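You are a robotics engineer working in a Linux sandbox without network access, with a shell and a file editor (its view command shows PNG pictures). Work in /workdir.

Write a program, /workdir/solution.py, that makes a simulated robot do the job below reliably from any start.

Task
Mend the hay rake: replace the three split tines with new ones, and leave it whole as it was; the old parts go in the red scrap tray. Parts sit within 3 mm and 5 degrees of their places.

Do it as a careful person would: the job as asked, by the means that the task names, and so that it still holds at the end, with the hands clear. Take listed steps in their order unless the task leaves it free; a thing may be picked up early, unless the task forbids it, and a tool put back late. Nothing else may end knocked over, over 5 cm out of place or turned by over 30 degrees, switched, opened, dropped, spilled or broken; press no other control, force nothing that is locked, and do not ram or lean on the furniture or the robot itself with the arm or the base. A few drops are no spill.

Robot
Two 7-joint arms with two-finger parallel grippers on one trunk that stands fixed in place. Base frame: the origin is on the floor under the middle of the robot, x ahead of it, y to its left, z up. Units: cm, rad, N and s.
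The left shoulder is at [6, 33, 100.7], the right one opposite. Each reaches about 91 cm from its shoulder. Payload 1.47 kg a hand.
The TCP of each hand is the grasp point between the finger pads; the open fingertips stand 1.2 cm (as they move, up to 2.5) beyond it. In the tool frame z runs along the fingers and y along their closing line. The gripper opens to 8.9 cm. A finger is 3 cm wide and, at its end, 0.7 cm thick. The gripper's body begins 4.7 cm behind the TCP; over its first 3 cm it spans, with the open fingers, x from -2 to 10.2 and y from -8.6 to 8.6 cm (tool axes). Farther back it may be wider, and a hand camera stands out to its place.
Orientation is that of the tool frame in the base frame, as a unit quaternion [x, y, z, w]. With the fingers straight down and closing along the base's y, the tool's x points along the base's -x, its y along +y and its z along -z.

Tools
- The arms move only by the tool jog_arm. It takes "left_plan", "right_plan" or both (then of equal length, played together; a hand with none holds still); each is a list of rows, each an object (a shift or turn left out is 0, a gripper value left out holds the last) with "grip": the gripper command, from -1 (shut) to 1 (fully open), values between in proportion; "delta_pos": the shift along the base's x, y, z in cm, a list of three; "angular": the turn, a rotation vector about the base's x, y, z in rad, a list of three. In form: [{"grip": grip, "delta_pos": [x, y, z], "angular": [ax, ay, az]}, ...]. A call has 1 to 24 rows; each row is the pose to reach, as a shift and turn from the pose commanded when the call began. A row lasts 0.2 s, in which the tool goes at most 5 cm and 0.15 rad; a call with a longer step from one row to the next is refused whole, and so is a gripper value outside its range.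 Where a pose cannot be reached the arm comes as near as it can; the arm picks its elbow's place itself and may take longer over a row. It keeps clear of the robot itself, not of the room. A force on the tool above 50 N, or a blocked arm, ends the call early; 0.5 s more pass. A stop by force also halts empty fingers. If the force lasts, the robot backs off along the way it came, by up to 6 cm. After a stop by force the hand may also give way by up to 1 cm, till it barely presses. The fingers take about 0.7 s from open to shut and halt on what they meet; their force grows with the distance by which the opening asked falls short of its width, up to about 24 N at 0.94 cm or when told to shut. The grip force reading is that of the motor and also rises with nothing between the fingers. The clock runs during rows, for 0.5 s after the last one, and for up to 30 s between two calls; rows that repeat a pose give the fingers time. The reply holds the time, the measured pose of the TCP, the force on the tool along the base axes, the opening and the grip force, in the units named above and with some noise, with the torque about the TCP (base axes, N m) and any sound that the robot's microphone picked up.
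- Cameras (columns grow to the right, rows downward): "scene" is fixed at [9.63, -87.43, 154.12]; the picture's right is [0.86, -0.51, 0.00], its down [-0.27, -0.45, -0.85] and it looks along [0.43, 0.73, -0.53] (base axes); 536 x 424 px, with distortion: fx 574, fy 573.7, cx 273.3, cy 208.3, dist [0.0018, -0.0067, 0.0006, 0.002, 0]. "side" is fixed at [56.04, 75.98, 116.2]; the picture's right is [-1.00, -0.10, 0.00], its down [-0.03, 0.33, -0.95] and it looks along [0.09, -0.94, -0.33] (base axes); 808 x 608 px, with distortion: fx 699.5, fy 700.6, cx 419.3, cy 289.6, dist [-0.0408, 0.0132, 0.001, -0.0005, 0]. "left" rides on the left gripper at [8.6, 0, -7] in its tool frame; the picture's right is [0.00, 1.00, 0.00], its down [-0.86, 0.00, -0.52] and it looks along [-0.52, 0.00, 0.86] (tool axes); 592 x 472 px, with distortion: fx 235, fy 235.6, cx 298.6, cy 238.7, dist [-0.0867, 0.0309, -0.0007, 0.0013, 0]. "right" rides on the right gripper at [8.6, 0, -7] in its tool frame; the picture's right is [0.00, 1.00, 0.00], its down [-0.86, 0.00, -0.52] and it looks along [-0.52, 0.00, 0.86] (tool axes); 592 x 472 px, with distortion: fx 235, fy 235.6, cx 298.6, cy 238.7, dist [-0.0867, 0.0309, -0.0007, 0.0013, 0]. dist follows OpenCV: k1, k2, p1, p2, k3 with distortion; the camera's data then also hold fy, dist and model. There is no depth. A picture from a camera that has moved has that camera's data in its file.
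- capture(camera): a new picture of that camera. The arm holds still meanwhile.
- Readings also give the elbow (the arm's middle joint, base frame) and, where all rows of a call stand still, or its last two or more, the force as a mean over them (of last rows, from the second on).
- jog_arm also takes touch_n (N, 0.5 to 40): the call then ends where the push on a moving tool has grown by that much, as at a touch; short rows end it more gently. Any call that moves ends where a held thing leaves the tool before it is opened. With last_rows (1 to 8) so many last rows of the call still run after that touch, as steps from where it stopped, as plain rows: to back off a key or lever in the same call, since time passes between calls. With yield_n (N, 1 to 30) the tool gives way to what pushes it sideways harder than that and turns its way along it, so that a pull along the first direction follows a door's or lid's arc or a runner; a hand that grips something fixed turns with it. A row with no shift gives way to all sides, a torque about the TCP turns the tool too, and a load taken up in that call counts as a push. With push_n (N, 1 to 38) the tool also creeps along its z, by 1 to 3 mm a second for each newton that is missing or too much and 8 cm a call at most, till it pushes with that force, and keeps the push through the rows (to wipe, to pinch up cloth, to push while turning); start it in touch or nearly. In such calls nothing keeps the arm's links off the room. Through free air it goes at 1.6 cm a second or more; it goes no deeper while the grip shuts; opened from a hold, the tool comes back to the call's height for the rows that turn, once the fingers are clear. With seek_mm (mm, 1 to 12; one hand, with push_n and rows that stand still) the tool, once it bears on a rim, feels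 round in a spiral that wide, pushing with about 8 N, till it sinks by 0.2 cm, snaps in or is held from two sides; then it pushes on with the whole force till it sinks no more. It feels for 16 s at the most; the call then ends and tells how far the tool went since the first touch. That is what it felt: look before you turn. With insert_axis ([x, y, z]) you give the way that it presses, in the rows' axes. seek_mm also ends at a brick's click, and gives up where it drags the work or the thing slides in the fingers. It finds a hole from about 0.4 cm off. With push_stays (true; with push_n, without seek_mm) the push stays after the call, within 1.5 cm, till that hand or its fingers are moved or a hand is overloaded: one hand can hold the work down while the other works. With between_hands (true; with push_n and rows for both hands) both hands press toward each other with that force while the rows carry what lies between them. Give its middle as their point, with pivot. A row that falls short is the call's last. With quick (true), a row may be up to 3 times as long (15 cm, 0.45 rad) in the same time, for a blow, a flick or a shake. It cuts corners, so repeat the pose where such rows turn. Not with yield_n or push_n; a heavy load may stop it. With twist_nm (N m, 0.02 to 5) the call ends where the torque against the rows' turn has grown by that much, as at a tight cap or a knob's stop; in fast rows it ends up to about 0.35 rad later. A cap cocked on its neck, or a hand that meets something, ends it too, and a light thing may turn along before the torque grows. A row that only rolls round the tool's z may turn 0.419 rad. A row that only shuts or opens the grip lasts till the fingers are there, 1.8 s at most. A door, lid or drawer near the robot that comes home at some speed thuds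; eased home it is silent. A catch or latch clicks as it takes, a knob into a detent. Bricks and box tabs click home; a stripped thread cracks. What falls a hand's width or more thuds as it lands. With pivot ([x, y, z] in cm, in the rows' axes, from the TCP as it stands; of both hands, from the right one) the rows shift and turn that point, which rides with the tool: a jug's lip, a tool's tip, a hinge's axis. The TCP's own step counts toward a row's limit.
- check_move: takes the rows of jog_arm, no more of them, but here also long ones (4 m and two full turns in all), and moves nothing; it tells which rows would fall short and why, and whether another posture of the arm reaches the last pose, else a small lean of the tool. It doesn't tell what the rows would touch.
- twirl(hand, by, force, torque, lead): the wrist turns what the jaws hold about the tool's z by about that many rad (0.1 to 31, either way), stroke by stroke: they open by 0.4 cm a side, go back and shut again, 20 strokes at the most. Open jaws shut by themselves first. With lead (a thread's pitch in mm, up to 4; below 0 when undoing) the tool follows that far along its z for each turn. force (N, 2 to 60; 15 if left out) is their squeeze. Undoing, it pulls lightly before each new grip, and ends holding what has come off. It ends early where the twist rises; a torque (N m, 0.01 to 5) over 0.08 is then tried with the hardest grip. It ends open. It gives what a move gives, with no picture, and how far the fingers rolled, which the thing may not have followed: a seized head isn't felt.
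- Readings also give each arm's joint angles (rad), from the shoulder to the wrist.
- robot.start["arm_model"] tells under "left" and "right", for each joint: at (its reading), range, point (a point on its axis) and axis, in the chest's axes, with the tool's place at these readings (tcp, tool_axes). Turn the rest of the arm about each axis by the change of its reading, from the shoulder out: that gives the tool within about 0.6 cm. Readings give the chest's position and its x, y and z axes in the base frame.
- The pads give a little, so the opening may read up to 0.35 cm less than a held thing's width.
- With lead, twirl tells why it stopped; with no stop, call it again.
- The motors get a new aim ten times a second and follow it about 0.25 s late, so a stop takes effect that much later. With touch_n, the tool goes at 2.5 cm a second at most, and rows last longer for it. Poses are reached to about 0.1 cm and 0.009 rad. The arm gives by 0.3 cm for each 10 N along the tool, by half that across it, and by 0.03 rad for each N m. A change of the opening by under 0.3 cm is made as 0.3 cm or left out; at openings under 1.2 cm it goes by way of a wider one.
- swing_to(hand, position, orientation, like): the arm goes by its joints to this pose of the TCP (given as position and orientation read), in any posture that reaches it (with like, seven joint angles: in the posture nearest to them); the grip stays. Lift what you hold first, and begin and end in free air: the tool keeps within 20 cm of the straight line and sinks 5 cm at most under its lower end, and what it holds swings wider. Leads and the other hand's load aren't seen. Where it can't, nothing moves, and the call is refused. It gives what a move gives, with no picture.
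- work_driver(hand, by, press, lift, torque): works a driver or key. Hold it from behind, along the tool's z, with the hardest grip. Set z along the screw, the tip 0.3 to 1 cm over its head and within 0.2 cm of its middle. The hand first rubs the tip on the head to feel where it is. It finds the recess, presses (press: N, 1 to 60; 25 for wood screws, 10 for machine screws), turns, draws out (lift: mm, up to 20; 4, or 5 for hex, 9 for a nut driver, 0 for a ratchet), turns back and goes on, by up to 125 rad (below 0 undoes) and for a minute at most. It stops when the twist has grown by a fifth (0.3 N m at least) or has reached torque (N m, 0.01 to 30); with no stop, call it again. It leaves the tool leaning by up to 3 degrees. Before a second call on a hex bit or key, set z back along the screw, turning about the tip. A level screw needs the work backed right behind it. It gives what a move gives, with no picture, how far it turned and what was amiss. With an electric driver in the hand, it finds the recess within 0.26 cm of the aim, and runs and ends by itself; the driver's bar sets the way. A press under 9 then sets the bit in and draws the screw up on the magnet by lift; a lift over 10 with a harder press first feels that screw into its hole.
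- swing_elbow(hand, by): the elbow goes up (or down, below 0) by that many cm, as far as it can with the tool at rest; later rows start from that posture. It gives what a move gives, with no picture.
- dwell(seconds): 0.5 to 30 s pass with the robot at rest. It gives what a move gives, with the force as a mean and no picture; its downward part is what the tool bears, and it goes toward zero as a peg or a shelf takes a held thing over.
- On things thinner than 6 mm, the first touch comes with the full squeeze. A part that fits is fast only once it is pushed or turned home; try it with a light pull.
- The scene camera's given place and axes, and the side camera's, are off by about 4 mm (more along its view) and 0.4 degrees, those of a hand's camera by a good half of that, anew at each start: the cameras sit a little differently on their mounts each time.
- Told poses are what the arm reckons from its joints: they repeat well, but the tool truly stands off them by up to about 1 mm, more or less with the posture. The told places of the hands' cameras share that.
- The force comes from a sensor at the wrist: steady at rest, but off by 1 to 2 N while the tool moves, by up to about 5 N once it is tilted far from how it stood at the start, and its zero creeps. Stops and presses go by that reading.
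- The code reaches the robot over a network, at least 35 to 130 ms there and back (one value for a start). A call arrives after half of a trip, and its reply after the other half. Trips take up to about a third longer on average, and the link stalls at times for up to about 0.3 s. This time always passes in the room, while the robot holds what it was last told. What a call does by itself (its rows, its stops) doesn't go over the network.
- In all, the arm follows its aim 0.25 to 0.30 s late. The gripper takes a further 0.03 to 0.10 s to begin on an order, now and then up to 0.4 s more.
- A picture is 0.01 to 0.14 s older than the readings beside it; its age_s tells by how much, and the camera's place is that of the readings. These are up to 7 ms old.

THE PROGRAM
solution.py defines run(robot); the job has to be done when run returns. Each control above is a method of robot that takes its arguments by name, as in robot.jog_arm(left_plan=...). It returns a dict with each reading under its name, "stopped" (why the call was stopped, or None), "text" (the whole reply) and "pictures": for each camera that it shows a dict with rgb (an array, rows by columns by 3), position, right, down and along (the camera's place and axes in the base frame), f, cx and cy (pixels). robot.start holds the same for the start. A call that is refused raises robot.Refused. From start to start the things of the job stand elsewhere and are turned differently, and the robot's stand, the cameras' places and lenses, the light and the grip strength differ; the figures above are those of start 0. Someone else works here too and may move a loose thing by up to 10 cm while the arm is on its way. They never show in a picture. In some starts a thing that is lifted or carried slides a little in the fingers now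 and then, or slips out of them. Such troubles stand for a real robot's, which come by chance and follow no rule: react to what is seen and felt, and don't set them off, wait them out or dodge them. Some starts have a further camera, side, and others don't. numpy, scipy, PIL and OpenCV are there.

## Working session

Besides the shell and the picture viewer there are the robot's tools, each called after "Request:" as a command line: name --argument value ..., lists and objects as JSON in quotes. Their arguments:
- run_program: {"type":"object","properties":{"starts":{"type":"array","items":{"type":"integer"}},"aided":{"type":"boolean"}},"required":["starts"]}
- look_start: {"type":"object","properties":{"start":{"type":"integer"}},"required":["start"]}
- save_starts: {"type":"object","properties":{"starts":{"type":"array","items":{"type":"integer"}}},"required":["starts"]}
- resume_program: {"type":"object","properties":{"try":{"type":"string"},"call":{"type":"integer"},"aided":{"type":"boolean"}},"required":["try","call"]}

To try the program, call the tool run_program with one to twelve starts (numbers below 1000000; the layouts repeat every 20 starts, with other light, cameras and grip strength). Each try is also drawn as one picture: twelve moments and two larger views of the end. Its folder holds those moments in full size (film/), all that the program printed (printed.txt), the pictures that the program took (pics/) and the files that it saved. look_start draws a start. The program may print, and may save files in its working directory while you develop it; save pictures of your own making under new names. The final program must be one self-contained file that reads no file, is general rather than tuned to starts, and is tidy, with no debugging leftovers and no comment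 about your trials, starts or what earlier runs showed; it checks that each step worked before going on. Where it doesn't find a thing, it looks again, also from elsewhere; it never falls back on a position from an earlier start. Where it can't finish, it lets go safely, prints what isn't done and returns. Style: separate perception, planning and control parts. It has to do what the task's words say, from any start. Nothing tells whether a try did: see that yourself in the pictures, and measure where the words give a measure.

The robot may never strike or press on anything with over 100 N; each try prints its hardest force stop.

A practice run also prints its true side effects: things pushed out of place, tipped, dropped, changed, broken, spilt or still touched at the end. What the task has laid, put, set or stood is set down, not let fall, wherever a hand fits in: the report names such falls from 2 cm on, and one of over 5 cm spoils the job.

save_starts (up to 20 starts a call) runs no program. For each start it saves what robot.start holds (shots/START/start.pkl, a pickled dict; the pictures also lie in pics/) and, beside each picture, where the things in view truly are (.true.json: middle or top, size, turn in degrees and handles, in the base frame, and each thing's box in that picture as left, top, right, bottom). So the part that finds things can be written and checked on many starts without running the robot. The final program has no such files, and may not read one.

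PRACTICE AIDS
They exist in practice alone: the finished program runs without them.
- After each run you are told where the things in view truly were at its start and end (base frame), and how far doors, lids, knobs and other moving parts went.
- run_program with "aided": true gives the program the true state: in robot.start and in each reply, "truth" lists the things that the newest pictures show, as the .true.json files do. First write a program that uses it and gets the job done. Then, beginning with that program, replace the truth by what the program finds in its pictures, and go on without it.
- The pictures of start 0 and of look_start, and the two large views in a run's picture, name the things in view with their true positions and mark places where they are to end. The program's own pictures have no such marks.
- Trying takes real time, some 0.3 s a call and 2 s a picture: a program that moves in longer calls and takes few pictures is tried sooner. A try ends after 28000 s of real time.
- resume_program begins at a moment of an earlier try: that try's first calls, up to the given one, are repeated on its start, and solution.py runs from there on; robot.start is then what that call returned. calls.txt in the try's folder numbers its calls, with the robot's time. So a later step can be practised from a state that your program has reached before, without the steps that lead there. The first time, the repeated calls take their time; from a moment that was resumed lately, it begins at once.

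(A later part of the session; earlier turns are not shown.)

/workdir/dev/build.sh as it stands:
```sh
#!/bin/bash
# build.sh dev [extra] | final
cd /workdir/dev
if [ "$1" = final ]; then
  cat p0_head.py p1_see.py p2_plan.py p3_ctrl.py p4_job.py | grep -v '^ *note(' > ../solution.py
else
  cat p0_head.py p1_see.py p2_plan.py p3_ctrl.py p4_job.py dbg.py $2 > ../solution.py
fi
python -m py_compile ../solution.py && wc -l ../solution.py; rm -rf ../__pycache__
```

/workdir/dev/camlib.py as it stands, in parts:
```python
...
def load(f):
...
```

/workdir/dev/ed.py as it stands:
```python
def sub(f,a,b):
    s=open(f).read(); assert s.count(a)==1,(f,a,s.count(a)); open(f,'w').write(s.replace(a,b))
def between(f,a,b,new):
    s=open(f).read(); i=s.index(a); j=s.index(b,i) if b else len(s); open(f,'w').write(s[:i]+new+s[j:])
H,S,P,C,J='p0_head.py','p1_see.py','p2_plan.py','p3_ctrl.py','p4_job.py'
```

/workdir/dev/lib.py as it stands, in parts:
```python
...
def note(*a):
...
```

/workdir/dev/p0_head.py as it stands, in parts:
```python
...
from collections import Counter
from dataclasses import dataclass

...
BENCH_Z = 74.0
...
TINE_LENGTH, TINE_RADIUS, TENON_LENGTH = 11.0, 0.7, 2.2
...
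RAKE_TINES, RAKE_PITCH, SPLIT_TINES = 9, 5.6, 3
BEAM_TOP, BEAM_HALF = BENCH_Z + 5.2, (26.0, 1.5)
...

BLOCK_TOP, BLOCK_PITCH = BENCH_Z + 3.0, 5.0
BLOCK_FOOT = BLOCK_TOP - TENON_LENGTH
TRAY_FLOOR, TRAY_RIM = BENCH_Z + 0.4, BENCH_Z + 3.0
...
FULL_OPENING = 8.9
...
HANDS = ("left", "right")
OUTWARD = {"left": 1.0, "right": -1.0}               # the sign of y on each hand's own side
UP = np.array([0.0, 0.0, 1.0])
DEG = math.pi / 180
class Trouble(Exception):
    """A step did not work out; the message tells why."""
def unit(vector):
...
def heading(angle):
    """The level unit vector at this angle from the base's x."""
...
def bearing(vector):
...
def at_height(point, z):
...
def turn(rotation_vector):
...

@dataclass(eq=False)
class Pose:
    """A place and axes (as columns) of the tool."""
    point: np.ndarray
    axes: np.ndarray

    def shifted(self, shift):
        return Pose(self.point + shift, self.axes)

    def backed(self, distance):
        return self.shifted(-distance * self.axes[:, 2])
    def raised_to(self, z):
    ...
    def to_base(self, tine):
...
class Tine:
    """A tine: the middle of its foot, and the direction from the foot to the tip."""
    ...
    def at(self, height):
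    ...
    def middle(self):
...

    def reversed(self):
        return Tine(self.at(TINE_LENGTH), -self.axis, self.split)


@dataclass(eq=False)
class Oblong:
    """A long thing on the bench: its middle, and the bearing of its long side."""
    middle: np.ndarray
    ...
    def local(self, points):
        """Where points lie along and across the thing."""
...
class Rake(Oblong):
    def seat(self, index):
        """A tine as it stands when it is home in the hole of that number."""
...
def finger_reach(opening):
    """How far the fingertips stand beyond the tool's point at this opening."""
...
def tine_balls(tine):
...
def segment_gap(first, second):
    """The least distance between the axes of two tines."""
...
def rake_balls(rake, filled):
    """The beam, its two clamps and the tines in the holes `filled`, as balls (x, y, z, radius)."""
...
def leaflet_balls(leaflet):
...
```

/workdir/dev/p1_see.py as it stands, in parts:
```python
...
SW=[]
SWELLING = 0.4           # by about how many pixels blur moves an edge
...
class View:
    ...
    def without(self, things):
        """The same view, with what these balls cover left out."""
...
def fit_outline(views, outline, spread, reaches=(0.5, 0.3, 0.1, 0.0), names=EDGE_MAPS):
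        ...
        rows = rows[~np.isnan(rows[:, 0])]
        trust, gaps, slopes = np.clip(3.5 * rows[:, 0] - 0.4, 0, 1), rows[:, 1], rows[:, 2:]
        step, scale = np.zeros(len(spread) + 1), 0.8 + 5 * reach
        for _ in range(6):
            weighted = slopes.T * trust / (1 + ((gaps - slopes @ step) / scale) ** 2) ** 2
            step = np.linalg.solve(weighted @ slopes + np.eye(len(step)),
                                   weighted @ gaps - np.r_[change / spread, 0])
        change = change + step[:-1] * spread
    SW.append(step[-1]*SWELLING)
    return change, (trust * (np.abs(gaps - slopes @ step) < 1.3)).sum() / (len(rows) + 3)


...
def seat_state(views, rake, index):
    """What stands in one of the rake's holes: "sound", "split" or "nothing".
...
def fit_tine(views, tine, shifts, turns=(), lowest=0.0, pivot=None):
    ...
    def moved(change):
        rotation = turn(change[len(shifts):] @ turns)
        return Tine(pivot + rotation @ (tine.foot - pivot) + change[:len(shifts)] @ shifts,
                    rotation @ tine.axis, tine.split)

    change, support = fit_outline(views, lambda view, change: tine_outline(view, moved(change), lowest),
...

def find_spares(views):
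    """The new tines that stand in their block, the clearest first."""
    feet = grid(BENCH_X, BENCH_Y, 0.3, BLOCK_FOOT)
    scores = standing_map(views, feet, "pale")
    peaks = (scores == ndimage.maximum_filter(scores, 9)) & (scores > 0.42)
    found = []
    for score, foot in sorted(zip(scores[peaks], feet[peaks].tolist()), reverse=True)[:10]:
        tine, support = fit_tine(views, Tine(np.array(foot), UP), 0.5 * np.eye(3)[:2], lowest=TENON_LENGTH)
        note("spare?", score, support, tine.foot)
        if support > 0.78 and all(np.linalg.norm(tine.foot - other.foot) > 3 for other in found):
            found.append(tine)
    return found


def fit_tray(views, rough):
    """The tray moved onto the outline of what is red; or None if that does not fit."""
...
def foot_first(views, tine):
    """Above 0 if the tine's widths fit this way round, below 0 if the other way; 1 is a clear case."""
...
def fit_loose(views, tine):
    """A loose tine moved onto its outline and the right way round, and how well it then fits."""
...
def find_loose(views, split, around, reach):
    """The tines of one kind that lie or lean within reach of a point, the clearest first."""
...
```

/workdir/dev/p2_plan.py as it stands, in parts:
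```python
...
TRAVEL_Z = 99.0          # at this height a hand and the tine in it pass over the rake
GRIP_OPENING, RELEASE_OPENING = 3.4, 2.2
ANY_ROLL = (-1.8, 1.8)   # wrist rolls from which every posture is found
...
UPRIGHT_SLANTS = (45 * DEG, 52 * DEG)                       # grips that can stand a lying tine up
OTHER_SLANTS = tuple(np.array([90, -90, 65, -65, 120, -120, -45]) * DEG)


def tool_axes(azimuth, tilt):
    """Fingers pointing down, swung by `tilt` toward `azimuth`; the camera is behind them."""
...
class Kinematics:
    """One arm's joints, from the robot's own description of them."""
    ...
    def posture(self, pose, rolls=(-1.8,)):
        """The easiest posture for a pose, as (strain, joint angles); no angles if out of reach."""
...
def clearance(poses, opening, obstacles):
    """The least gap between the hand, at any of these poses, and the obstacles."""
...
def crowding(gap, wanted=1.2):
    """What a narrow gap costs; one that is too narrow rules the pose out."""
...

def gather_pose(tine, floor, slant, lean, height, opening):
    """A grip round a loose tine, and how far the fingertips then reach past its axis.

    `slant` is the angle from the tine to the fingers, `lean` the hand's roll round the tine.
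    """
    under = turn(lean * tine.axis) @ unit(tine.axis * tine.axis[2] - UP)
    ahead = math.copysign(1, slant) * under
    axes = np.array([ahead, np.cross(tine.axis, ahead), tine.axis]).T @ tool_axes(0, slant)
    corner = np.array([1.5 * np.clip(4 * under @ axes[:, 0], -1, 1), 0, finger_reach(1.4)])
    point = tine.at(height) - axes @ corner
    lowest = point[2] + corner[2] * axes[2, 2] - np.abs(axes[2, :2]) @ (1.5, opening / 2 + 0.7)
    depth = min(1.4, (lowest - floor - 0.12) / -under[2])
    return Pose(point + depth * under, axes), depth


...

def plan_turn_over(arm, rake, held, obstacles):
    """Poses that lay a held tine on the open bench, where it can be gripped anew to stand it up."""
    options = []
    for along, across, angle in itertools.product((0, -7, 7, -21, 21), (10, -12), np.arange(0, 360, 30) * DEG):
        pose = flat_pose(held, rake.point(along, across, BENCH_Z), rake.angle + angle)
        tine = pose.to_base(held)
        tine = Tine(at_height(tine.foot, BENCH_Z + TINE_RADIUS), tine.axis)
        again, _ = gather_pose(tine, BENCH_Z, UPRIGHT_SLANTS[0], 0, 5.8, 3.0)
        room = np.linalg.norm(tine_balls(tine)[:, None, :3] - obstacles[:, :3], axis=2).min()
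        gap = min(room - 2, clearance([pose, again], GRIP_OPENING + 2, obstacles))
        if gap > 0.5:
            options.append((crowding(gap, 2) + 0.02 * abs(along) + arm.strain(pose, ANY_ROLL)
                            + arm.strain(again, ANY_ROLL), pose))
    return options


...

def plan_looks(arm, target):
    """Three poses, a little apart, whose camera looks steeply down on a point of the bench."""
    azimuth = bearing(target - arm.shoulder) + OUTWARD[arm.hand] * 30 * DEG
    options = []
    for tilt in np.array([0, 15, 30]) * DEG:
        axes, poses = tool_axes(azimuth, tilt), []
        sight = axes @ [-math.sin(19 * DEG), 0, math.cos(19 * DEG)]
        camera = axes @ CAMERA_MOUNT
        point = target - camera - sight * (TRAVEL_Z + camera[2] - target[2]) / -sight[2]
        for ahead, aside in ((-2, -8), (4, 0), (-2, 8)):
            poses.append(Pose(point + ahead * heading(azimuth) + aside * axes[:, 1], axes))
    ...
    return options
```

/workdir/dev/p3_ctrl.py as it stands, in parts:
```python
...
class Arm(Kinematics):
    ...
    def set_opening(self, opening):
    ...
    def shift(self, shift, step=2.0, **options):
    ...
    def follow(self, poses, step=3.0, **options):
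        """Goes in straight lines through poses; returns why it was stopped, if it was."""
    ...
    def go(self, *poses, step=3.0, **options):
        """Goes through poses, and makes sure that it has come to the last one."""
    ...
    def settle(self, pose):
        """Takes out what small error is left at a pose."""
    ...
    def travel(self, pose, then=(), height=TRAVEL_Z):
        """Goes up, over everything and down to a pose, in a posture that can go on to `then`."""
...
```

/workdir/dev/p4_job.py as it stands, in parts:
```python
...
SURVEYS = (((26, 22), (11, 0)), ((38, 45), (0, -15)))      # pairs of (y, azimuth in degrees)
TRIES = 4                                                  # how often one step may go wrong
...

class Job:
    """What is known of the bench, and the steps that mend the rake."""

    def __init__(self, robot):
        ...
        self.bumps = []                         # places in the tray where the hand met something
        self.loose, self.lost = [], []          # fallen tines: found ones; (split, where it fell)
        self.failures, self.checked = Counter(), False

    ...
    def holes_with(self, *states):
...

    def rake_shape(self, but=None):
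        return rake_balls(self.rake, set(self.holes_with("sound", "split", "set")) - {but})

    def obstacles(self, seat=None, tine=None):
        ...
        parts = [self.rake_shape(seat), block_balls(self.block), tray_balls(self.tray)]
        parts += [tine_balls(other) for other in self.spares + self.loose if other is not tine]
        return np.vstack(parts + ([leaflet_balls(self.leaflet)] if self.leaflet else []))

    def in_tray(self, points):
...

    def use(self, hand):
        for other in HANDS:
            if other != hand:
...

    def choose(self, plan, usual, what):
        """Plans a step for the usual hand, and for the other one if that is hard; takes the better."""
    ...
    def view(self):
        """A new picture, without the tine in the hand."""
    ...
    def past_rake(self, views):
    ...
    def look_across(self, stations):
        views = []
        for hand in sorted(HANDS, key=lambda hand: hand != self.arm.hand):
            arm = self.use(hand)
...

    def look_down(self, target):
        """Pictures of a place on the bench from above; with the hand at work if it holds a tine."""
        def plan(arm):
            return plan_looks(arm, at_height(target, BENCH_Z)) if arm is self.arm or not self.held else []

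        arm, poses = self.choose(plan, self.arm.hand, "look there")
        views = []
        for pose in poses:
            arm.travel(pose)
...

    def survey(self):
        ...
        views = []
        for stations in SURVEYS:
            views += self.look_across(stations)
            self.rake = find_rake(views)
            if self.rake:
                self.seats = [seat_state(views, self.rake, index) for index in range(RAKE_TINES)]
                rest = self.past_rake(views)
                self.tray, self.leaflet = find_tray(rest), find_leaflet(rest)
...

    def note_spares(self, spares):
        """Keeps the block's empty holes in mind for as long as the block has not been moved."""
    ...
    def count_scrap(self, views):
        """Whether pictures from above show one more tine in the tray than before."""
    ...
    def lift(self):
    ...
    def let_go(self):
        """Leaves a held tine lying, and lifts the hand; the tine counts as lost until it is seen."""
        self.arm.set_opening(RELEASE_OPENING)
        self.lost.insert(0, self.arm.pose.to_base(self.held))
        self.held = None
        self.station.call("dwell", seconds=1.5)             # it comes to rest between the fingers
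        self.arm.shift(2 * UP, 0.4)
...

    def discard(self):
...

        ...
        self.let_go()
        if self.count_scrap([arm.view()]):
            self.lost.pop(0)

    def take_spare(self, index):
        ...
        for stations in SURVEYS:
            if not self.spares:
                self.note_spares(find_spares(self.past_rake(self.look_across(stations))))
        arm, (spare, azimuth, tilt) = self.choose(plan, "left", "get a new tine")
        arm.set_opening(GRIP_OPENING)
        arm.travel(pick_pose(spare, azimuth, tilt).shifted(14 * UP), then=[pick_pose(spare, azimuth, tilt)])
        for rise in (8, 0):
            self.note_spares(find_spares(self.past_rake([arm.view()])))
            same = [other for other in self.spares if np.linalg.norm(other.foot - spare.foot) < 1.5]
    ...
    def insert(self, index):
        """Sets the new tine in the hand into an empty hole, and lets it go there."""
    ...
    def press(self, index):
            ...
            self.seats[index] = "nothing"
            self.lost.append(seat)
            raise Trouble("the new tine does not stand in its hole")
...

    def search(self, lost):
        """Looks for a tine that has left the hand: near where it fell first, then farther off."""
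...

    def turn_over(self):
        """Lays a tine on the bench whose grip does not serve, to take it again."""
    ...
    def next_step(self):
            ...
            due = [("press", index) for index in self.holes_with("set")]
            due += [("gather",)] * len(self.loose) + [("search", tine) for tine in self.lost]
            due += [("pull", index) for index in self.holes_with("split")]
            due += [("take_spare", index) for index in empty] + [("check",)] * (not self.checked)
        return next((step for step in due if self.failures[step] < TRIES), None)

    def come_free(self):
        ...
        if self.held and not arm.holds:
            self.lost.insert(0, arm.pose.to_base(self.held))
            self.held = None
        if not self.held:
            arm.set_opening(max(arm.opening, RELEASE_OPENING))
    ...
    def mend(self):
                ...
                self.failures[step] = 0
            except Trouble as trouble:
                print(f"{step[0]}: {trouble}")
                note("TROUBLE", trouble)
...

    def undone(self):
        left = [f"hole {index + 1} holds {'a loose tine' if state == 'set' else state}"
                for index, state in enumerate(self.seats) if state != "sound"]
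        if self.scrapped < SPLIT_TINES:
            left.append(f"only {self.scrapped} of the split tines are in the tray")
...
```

```bash
cd /workdir/dev; export OMP_NUM_THREADS=1 OPENBLAS_NUM_THREADS=1; python - <<'E'
from ed import *
sub(H,'BLOCK_TOP, BLOCK_PITCH = BENCH_Z + 3.0, 5.0','BLOCK_TOP = BENCH_Z + 3.0')
sub(H,'from dataclasses import dataclass','from dataclasses import dataclass, field')
sub(H,'''    def reversed(self):
        return Tine(self.at(TINE_LENGTH), -self.axis, self.split)
''','''    def reversed(self):
        return Tine(self.at(TINE_LENGTH), -self.axis, self.split)

    def moved(self, pivot, rotation_vector, shift=0.0):
        rotation = turn(rotation_vector)
        return Tine(pivot + rotation @ (self.foot - pivot) + shift, rotation @ self.axis, self.split)
''')
sub(S,'''        rotation = turn(change[len(shifts):] @ turns)
        return Tine(pivot + rotation @ (tine.foot - pivot) + change[:len(shifts)] @ shifts,
                    rotation @ tine.axis, tine.split)
''','''        return tine.moved(pivot, change[len(shifts):] @ turns, change[:len(shifts)] @ shifts)
''')
sub(S,'SW=[]\n','')
sub(S,'    SW.append(step[-1]*SWELLING)\n','')
sub(S,'''def find_spares(views):
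    """The new tines that stand in their block, the clearest first."""''','''def find_spares(views, known=()):
    """The new tines that stand in their block, the clearest first; `known` ones need less proof."""''')
sub(S,'''        if support > 0.78 and all(np.linalg.norm(tine.foot - other.foot) > 3 for other in found):''','''        needed = 0.55 if any(segment_gap(tine, other) < 1 for other in known) else 0.75
        if support > needed and all(segment_gap(tine, other) > 3 for other in found):''')
between(P,'def gather_pose','def plan_turn_over','''@dataclass(frozen=True)
class Grip:
    """A way to take a loose tine."""
    slant: float        # the angle from the tine to the fingers
    lean: float         # the hand's roll round the tine
    skew: float         # how far the fingers turn the tine on its floor as they shut
    height: float       # where they meet it, from its foot
    play: float         # the room that the open fingers leave it

    @property
    def opening(self):
        return 2 * TINE_RADIUS + self.play + 3.2 * math.tan(abs(self.skew))

    def turned(self, tine):
        return tine.moved(tine.at(self.height), self.skew * UP)

    def pose(self, tine, floor):
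        """The hand's pose, and how far the fingertips then reach past the tine's axis."""
        tine = self.turned(tine)
        under = turn(self.lean * tine.axis) @ unit(tine.axis * tine.axis[2] - UP)
        ahead = math.copysign(1, self.slant) * under
        axes = np.array([ahead, np.cross(tine.axis, ahead), tine.axis]).T @ tool_axes(0, self.slant)
        corner = np.array([1.5 * np.clip(4 * under @ axes[:, 0], -1, 1), 0, finger_reach(2 * TINE_RADIUS)])
        point = tine.at(self.height) - axes @ corner
        lowest = point[2] + corner[2] * axes[2, 2] - np.abs(axes[2, :2]) @ (1.5, self.opening / 2 + 0.7)
        depth = min(1.4, (lowest - floor - 0.12) / -under[2])
        return Pose(point + depth * under, axes), depth


def plan_gather(arm, tine, floor, slants, obstacles):
    """Grips for a loose tine at these slants, as (cost, grip)."""
    options = []
    obstacles = obstacles[np.linalg.norm(obstacles[:, :2] - tine.middle[:2], axis=1) < 35]
    for (lean, skew), slant in itertools.product(np.array(LEANS_AND_SKEWS) * DEG, slants):
        awkward, strain = 2 * abs(lean) + 5 * abs(skew) + abs(math.cos(slant)), None
        if sum(cost < awkward for cost, _ in options) > 3:
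            continue
        for height, play in itertools.product((0.6, 3.2, 4.8, 5.8, 6.8, 8.3), (1.6, 0.8)):
            grip = Grip(slant, lean, skew, height, play)
            pose, depth = grip.pose(tine, floor)
            if depth < 0.2 or (slant in UPRIGHT_SLANTS and not 5 < height < 7):
                continue
            gap = clearance([pose.shifted(rise * UP) for rise in (0, 2, 5, 9)], grip.opening, obstacles)
            if crowding(gap) < math.inf:
                strain = arm.strain(pose, ANY_ROLL) if strain is None else strain
                options.append((crowding(gap, 0.8) + awkward + strain + 4 * max(0, 0.55 - depth)
                                + 0.1 * (height - 5.5) ** 2 + 0.5 * (1.6 - play), grip))
    return options


def way_from_under(rake, tine):
    """The level shift that brings a lying tine out from under the beam."""
    points = tine.at(np.linspace(0, TINE_LENGTH, 12))
    along, across = rake.local(points).T
    side = math.copysign(1, across.mean())
    low = (points[:, 2] < BENCH_Z + 2) & (np.abs(along) < BEAM_HALF[0] + 1)
    return side * np.max(BEAM_HALF[1] + 1 - side * across[low], initial=0) * rake.across


''')
sub(P,'''OTHER_SLANTS = tuple(np.array([90, -90, 65, -65, 120, -120, -45]) * DEG)
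''','''OTHER_SLANTS = tuple(np.array([90, -90, 65, -65, 115, -115, 40, -45, -135]) * DEG)
LEANS_AND_SKEWS = ((0, 0), (-11, 0), (11, 0), (-25, 0), (25, 0), (0, -20), (0, 20), (0, -40), (0, 40))
''')
between(P,'def plan_looks',None,'''def plan_looks(arm, target, obstacles):
    """Four poses that take the camera round over a point of the bench, as (cost, poses)."""
    outward, options = bearing(target - arm.shoulder), []
    for tilt in np.array([0, -12, 12, 24, 36, 48]) * DEG:
        axes = tool_axes(outward, tilt)
        point = target + axes[:, 2] * (TRAVEL_Z - target[2]) / axes[2, 2]
        poses = [Pose(point, axes @ turn(-OUTWARD[arm.hand] * roll * DEG * UP)) for roll in (30, 120, 210, 300)]
        options.append((4 * abs(tilt) + crowding(clearance(poses, FULL_OPENING, obstacles) - 3)
                        + max(arm.posture(pose, ANY_ROLL)[0] for pose in poses) / 2, poses))
    return options

''')
E
tail -c 300 p2_plan.py | cat -A | tail -4; head -3 p3_ctrl.py; grep -n "SW" ev.py
```

```text
        options.append((4 * abs(tilt) + crowding(clearance(poses, FULL_OPENING, obstacles) - 3)$
                        + max(arm.posture(pose, ANY_ROLL)[0] for pose in poses) / 2, poses))$
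    return options$
$

# ------------------------------------------------------------------------------------- control

17:            R['spare'].append((s,*((f.foot-tr.foot)@P.axes)[:2],SW[-1]))
20:            R['hole'].append((NOTES[-1][2],*((NOTES[-1][3]*[1,1,0])@P.axes)[:2],SW[-1]))
35:                R['tray'].append((NOTES[-1][1],*NOTES[-1][2][:2],SW[-1]))
```

```bash
cd /workdir/dev; export OMP_NUM_THREADS=1 OPENBLAS_NUM_THREADS=1; sed -i 's/,SW\[-1\])/,0)/' ev.py; python - <<'E'
from ed import *
sub(P,"again, _ = gather_pose(tine, BENCH_Z, UPRIGHT_SLANTS[0], 0, 5.8, 3.0)","again, _ = Grip(UPRIGHT_SLANTS[0], 0, 0, 5.8, 1.6).pose(tine, BENCH_Z)")
sub(J,'''class Job:
''','''@dataclass(eq=False)
class Stray:
    """A tine that has left the hand: where it is taken to be, and whether it was seen there."""
    tine: Tine
    seen: bool = False
    tried: list = field(default_factory=list)       # the grips that have been tried on it


class Job:
''')
sub(J,'''        self.loose, self.lost = [], []          # fallen tines: found ones; (split, where it fell)
        self.failures, self.checked = Counter(), False''','''        self.strays, self.failures, self.checked = [], Counter(), False''')
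sub(J,'''        parts += [tine_balls(other) for other in self.spares + self.loose if other is not tine]''',
'''        parts += [tine_balls(other) for other in self.spares + self.lying() if other is not tine]''')
sub(J,'''    def rake_shape(self''','''    def lying(self):
        return [stray.tine for stray in self.strays if stray.seen]

    def rake_shape(self''')
between(J,'    def look_down','        views = []\n        for pose in poses','''    def look_down(self, target):
        """Pictures of a place on the bench from above; with the hand at work if it holds a tine."""
        def plan(arm):
            free = arm is self.arm or not self.held
            return plan_looks(arm, at_height(target, BENCH_Z), self.obstacles()) if free else []

        arm, poses = self.choose(plan, self.arm.hand, "look there")
''')
sub(J,'''        """Leaves a held tine lying, and lifts the hand; the tine counts as lost until it is seen."""
        self.arm.set_opening(RELEASE_OPENING)
        self.lost.insert(0, self.arm.pose.to_base(self.held))
        self.held = None
''','''        """Leaves a held tine lying, and lifts the hand; the tine counts as a stray until it is seen."""
        self.arm.set_opening(RELEASE_OPENING)
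        self.note_stray()
''')
sub(J,'''    def use(self, hand):''','''    def note_stray(self):
        self.strays.insert(0, Stray(self.arm.pose.to_base(self.held)))
        self.held = None

    def use(self, hand):''')
sub(J,'''        if self.count_scrap([arm.view()]):
            self.lost.pop(0)''','''        if self.count_scrap([arm.view()]):
            self.strays.pop(0)''')
sub(J,'''        for stations in SURVEYS:
            if not self.spares:
                self.note_spares(find_spares(self.past_rake(self.look_across(stations))))
''','''        if not self.spares:
            stations = SURVEYS[self.failures["take_spare", index] // 2]
            self.note_spares(find_spares(self.past_rake(self.look_across(stations))))
''')
sub(J,'self.note_spares(find_spares(self.past_rake([arm.view()])))','self.note_spares(find_spares(self.past_rake([arm.view()]), self.spares))')
sub(J,'self.lost.append(seat)','self.strays.append(Stray(seat))')
between(J,'    def search(self','    def turn_over','''    def search(self, stray):
        """Looks for a tine that has left the hand: where it fell first, then farther off."""
        lost, tries = stray.tine, self.failures["search", stray]
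        if lost.split and self.count_scrap(self.look_down(self.tray.middle)):
            return self.strays.remove(stray)
        along = self.rake.local(lost.middle)[0]
        place = (lost.middle, None, self.rake.point(along, 12, 0), self.rake.point(along, -10, 0))[tries]
        views = self.look_across(SURVEYS[0]) if place is None else self.look_down(place)
        if self.stands_again(views, lost):
            return self.strays.remove(stray)
        for rough in self.loose_in(views, lost, 35)[:3]:
            near = place is not None and np.linalg.norm(rough.middle[:2] - place[:2]) < 10
            for tine in [rough] if near else self.loose_in(self.look_down(rough.middle), rough, 6):
                stray.tine, stray.seen = tine, True
                return None
        raise Trouble("a fallen tine is not to be seen")

    def stands_again(self, views, lost):
        """Whether a tine that left the hand has dropped into a hole of the rake or of the block."""
        for index in self.holes_with("nothing"):
            state = seat_state(views, self.rake, index)
            if state == ("split" if lost.split else "sound") and segment_gap(lost, self.rake.seat(index)) < 12:
                self.seats[index] = "split" if lost.split else "set"
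                return True
        if lost.split:
            return False
        spares = find_spares(self.past_rake(views), self.spares)
        if len(spares) >= len(self.spares):
            self.note_spares(spares)
        return len(spares) + sum(not stray.tine.split for stray in self.strays) > len(self.holes_with("nothing"))

    def loose_in(self, views, lost, reach):
        """The tines like a lost one that pictures show near it, but for those already known."""
        self.tray = fit_tray(self.past_rake(views), self.tray) or self.tray
        known = [self.rake_shape()] + [tine_balls(tine) for tine in self.spares + self.lying()]
        known += [leaflet_balls(self.leaflet) + [0, 0, 0, 0.5]] if self.leaflet else []
        found = find_loose([view.without(np.vstack(known)) for view in views], lost.split, lost.middle, reach)
        return [tine for tine in found if not (tine.split and self.in_tray(tine.at([0.5, TINE_LENGTH - 0.5])))]

    def gather(self, stray):
        """Picks a fallen tine up; a new one, if it can be, so that it can be stood upright."""
        def plan(arm):
            options = [] if tine.split else plan_gather(arm, tine, floor, UPRIGHT_SLANTS, obstacles)
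            options += [(cost + (0 if tine.split else 5), grip)
                        for cost, grip in plan_gather(arm, tine, floor, OTHER_SLANTS, obstacles)]
            return [(cost + 2 * sum(grip.slant == other.slant for other in stray.tried), grip)
                    for cost, grip in options]

        tine, obstacles = stray.tine, self.obstacles(tine=stray.tine)
        floor = TRAY_FLOOR if self.in_tray(tine.middle) else BENCH_Z
        arm, grip = self.choose(plan, "right" if tine.split else self.arm.hand, "grip the fallen tine")
        note("grip", arm.hand, grip)
        stray.seen = False
        stray.tried.append(grip)
        pose, _ = grip.pose(tine, floor)
        arm.set_opening(FULL_OPENING)
        arm.travel(pose.raised_to(TRAVEL_Z), then=[pose])
        views = [arm.view()]
        arm.set_opening(grip.opening)
        arm.go(pose.shifted(7 * UP), step=1.5, touch_n=6)
        views = self.past_rake(views + [arm.view()])
        seen, support = fit_loose(views, tine)
        note("close", support, seen.middle - tine.middle, seen.axis @ tine.axis, foot_first(views, seen))
        if support < 0.55:
            raise Trouble("the fallen tine is not where it seemed")
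        if seen.axis @ tine.axis < 0:
            if not tine.split and foot_first(views, seen) > 0.4:
                stray.tine, stray.seen = seen, True
                raise Trouble("the fallen tine lies the other way round")
            seen = seen.reversed()
        pose, depth = grip.pose(seen, floor)
        arm.go(pose.shifted(6 * UP), pose.shifted(2 * UP), step=1, touch_n=5)
        arm.settle(pose.shifted(2 * UP))
        if arm.follow([pose.shifted(-0.5 * UP * (depth < 1))], step=0.12, touch_n=2.5):
            arm.shift(0.15 * UP)
        note("gather height", arm.pose.point - pose.point)
        self.grip(grip.turned(seen))
        self.strays.remove(stray)
        arm.shift(way_from_under(self.rake, grip.turned(seen)) + 0.3 * UP, 0.4, touch_n=8)
        self.lift()

''')
sub(J,'''            due += [("gather",)] * len(self.loose) + [("search", tine) for tine in self.lost]
            due += [("pull", index) for index in self.holes_with("split")]
            due += [("take_spare", index) for index in empty] + [("check",)] * (not self.checked)
''','''            strays = [("gather" if stray.seen else "search", stray) for stray in self.strays]
            due += [step for step in strays if self.failures[step] < TRIES / 2]
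            due += [("pull", index) for index in self.holes_with("split")]
            due += [("take_spare", index) for index in empty[sum(not stray.tine.split for stray in self.strays):]]
            due += strays + [("check",)] * (not self.checked)
''')
sub(J,'''            self.lost.insert(0, arm.pose.to_base(self.held))
            self.held = None
''','''            self.note_stray()
''')
sub(J,'''        self.seats = [seat_state(views, self.rake, index) for index in range(RAKE_TINES)]
        self.checked = True''','''        for index in self.holes_with("sound"):
            self.seats[index] = seat_state(views, self.rake, index)
        self.checked = True''')
sub(J,'''            except Trouble as trouble:
                print(f"{step[0]}''','''            except (Trouble, self.station.robot.Refused) as trouble:
                print(f"{step[0]}''')
between(J,'    def undone','        if self.scrapped <','''    def undone(self):
        words = {"set": "a tine that is not home", "split": "a split tine", "nothing": "no tine"}
        left = [f"hole {index + 1} holds {words[self.seats[index]]}" for index in self.holes_with(*words)]
''')
E
grep -n "self.lost\|self.loose\b\|gather_pose" p*.py; ./build.sh dev drop.py; cat > t12.py <<'E'
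from lib import *
st=pickle.load(open('/workdir/shots/0/start.pkl','rb')); A={h:Kinematics(st,h) for h in HANDS}
far=np.array([[0,0,0,0.1]])
for x in (30,40,50,60,70,80,90):
    print(x,[ '/'.join(f"{min(c for c,_ in plan_looks(A[h],np.array([x,y,74.]),far)):.1f}" for h in HANDS) for y in (-30,0,15,30,45)])
rake=Rake(np.array([50.,5,0]),90*DEG); ob=rake_balls(rake,[0,1,4,5,6,8])
for al in (-8,3):
 for a in (-6,-4.5,-3,3,4.5,6,8):
  row=[]
  for ang in range(0,360,45):
    ax=heading(rake.angle+ang*DEG); t=Tine(rake.point(al,a,74.7)-5.5*ax,ax); t0=time.time()
    o1=plan_gather(A['left'],t,74,UPRIGHT_SLANTS,ob); o2=plan_gather(A['left'],t,74,OTHER_SLANTS,ob)
    row.append('/'.join(f"{min([c for c,_ in o],default=math.inf):.1f}" for o in (o1,o2)))
  print(al,a,row,round(time.time()-t0,1))
E
python t12.py
```

```text
1788 ../solution.py
30 ['1.1/0.3', '0.3/0.3', '0.3/0.3', '0.3/1.1', '0.3/2.0']
40 ['1.1/0.3', '0.3/0.3', '0.3/0.3', '0.3/1.1', '0.3/2.3']
50 ['2.0/0.3', '0.3/0.3', '0.3/1.1', '0.3/2.0', '0.3/3.0']
60 ['2.0/0.3', '0.7/0.7', '0.3/1.1', '0.3/2.0', '0.3/2.8']
70 ['3.0/0.9', '1.1/1.1', '1.1/2.0', '0.9/3.0', '1.1/4.3']
80 ['3.2/1.5', '2.0/2.0', '2.0/3.0', '1.5/3.2', '1.7/4.2']
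90 ['4.3/2.0', '3.0/3.0', '2.4/3.1', '2.0/4.3', '2.2/inf']
-8 -6 ['4.8/1.8', '3.8/0.9', '1.4/0.2', '2.6/1.1', 'inf/1.8', 'inf/0.6', 'inf/0.3', 'inf/1.4'] 0.5
-8 -4.5 ['inf/3.1', '3.8/1.3', '1.6/0.8', '4.3/3.3', 'inf/3.3', 'inf/1.8', 'inf/0.7', 'inf/2.9'] 0.6
-8 -3 ['inf/inf', 'inf/4.5', '2.2/1.3', 'inf/inf', 'inf/inf', 'inf/3.2', 'inf/1.2', 'inf/inf'] 0.5
-8 3 ['inf/inf', 'inf/inf', 'inf/2.0', 'inf/3.2', 'inf/inf', 'inf/inf', 'inf/1.3', 'inf/3.6'] 0.7
-8 4.5 ['inf/4.1', 'inf/2.5', 'inf/2.1', 'inf/1.7', 'inf/3.9', 'inf/3.1', '8.1/0.8', '2.0/1.2'] 0.6
-8 6 ['3.6/2.0', 'inf/3.4', 'inf/2.3', 'inf/1.0', 'inf/1.8', 'inf/1.1', '7.0/0.2', '2.4/0.8'] 0.7
-8 8 ['2.4/0.5', 'inf/1.4', 'inf/1.8', 'inf/1.2', 'inf/0.0', 'inf/0.1', 'inf/0.0', '2.4/1.0'] 0.7
3 -6 ['4.9/4.0', '2.8/3.4', '1.7/0.0', '1.4/0.5', '5.5/3.8', 'inf/3.0', 'inf/0.2', 'inf/0.5'] 0.4
3 -4.5 ['inf/8.2', '3.2/3.2', '1.7/0.5', '1.5/1.3', 'inf/inf', 'inf/3.6', 'inf/0.6', 'inf/1.0'] 0.6
3 -3 ['inf/inf', 'inf/6.6', '3.3/1.1', 'inf/2.7', 'inf/inf', 'inf/6.3', 'inf/2.2', 'inf/2.9'] 0.8
3 3 ['inf/inf', 'inf/4.2', 'inf/2.4', 'inf/4.2', 'inf/inf', 'inf/6.4', 'inf/1.2', 'inf/3.5'] 0.6
3 4.5 ['inf/inf', 'inf/2.5', 'inf/0.6', 'inf/1.1', 'inf/inf', 'inf/3.4', '6.3/0.5', '1.2/1.3'] 0.4
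3 6 ['4.0/3.9', 'inf/1.9', 'inf/0.2', 'inf/1.0', 'inf/3.3', 'inf/1.9', '5.2/0.1', '1.0/0.6'] 0.4
3 8 ['2.4/0.4', 'inf/0.5', 'inf/0.4', 'inf/0.2', 'inf/0.4', 'inf/0.1', '6.2/0.1', '1.9/0.6'] 0.3
```

```bash
cd /workdir/dev; python - <<'E'
from ed import *
sub(J,'''        return len(spares) + sum(not stray.tine.split for stray in self.strays) > len(self.holes_with("nothing"))''','''        return len(spares) + self.new_strays() > len(self.holes_with("nothing", "split"))''')
sub(J,'empty[sum(not stray.tine.split for stray in self.strays):]','empty[self.new_strays():]')
sub(J,'''    def rake_shape(self''','''    def new_strays(self):
        return sum(not stray.tine.split for stray in self.strays)

    def rake_shape(self''')
E
./build.sh dev drop.py
```

```text
1791 ../solution.py
```

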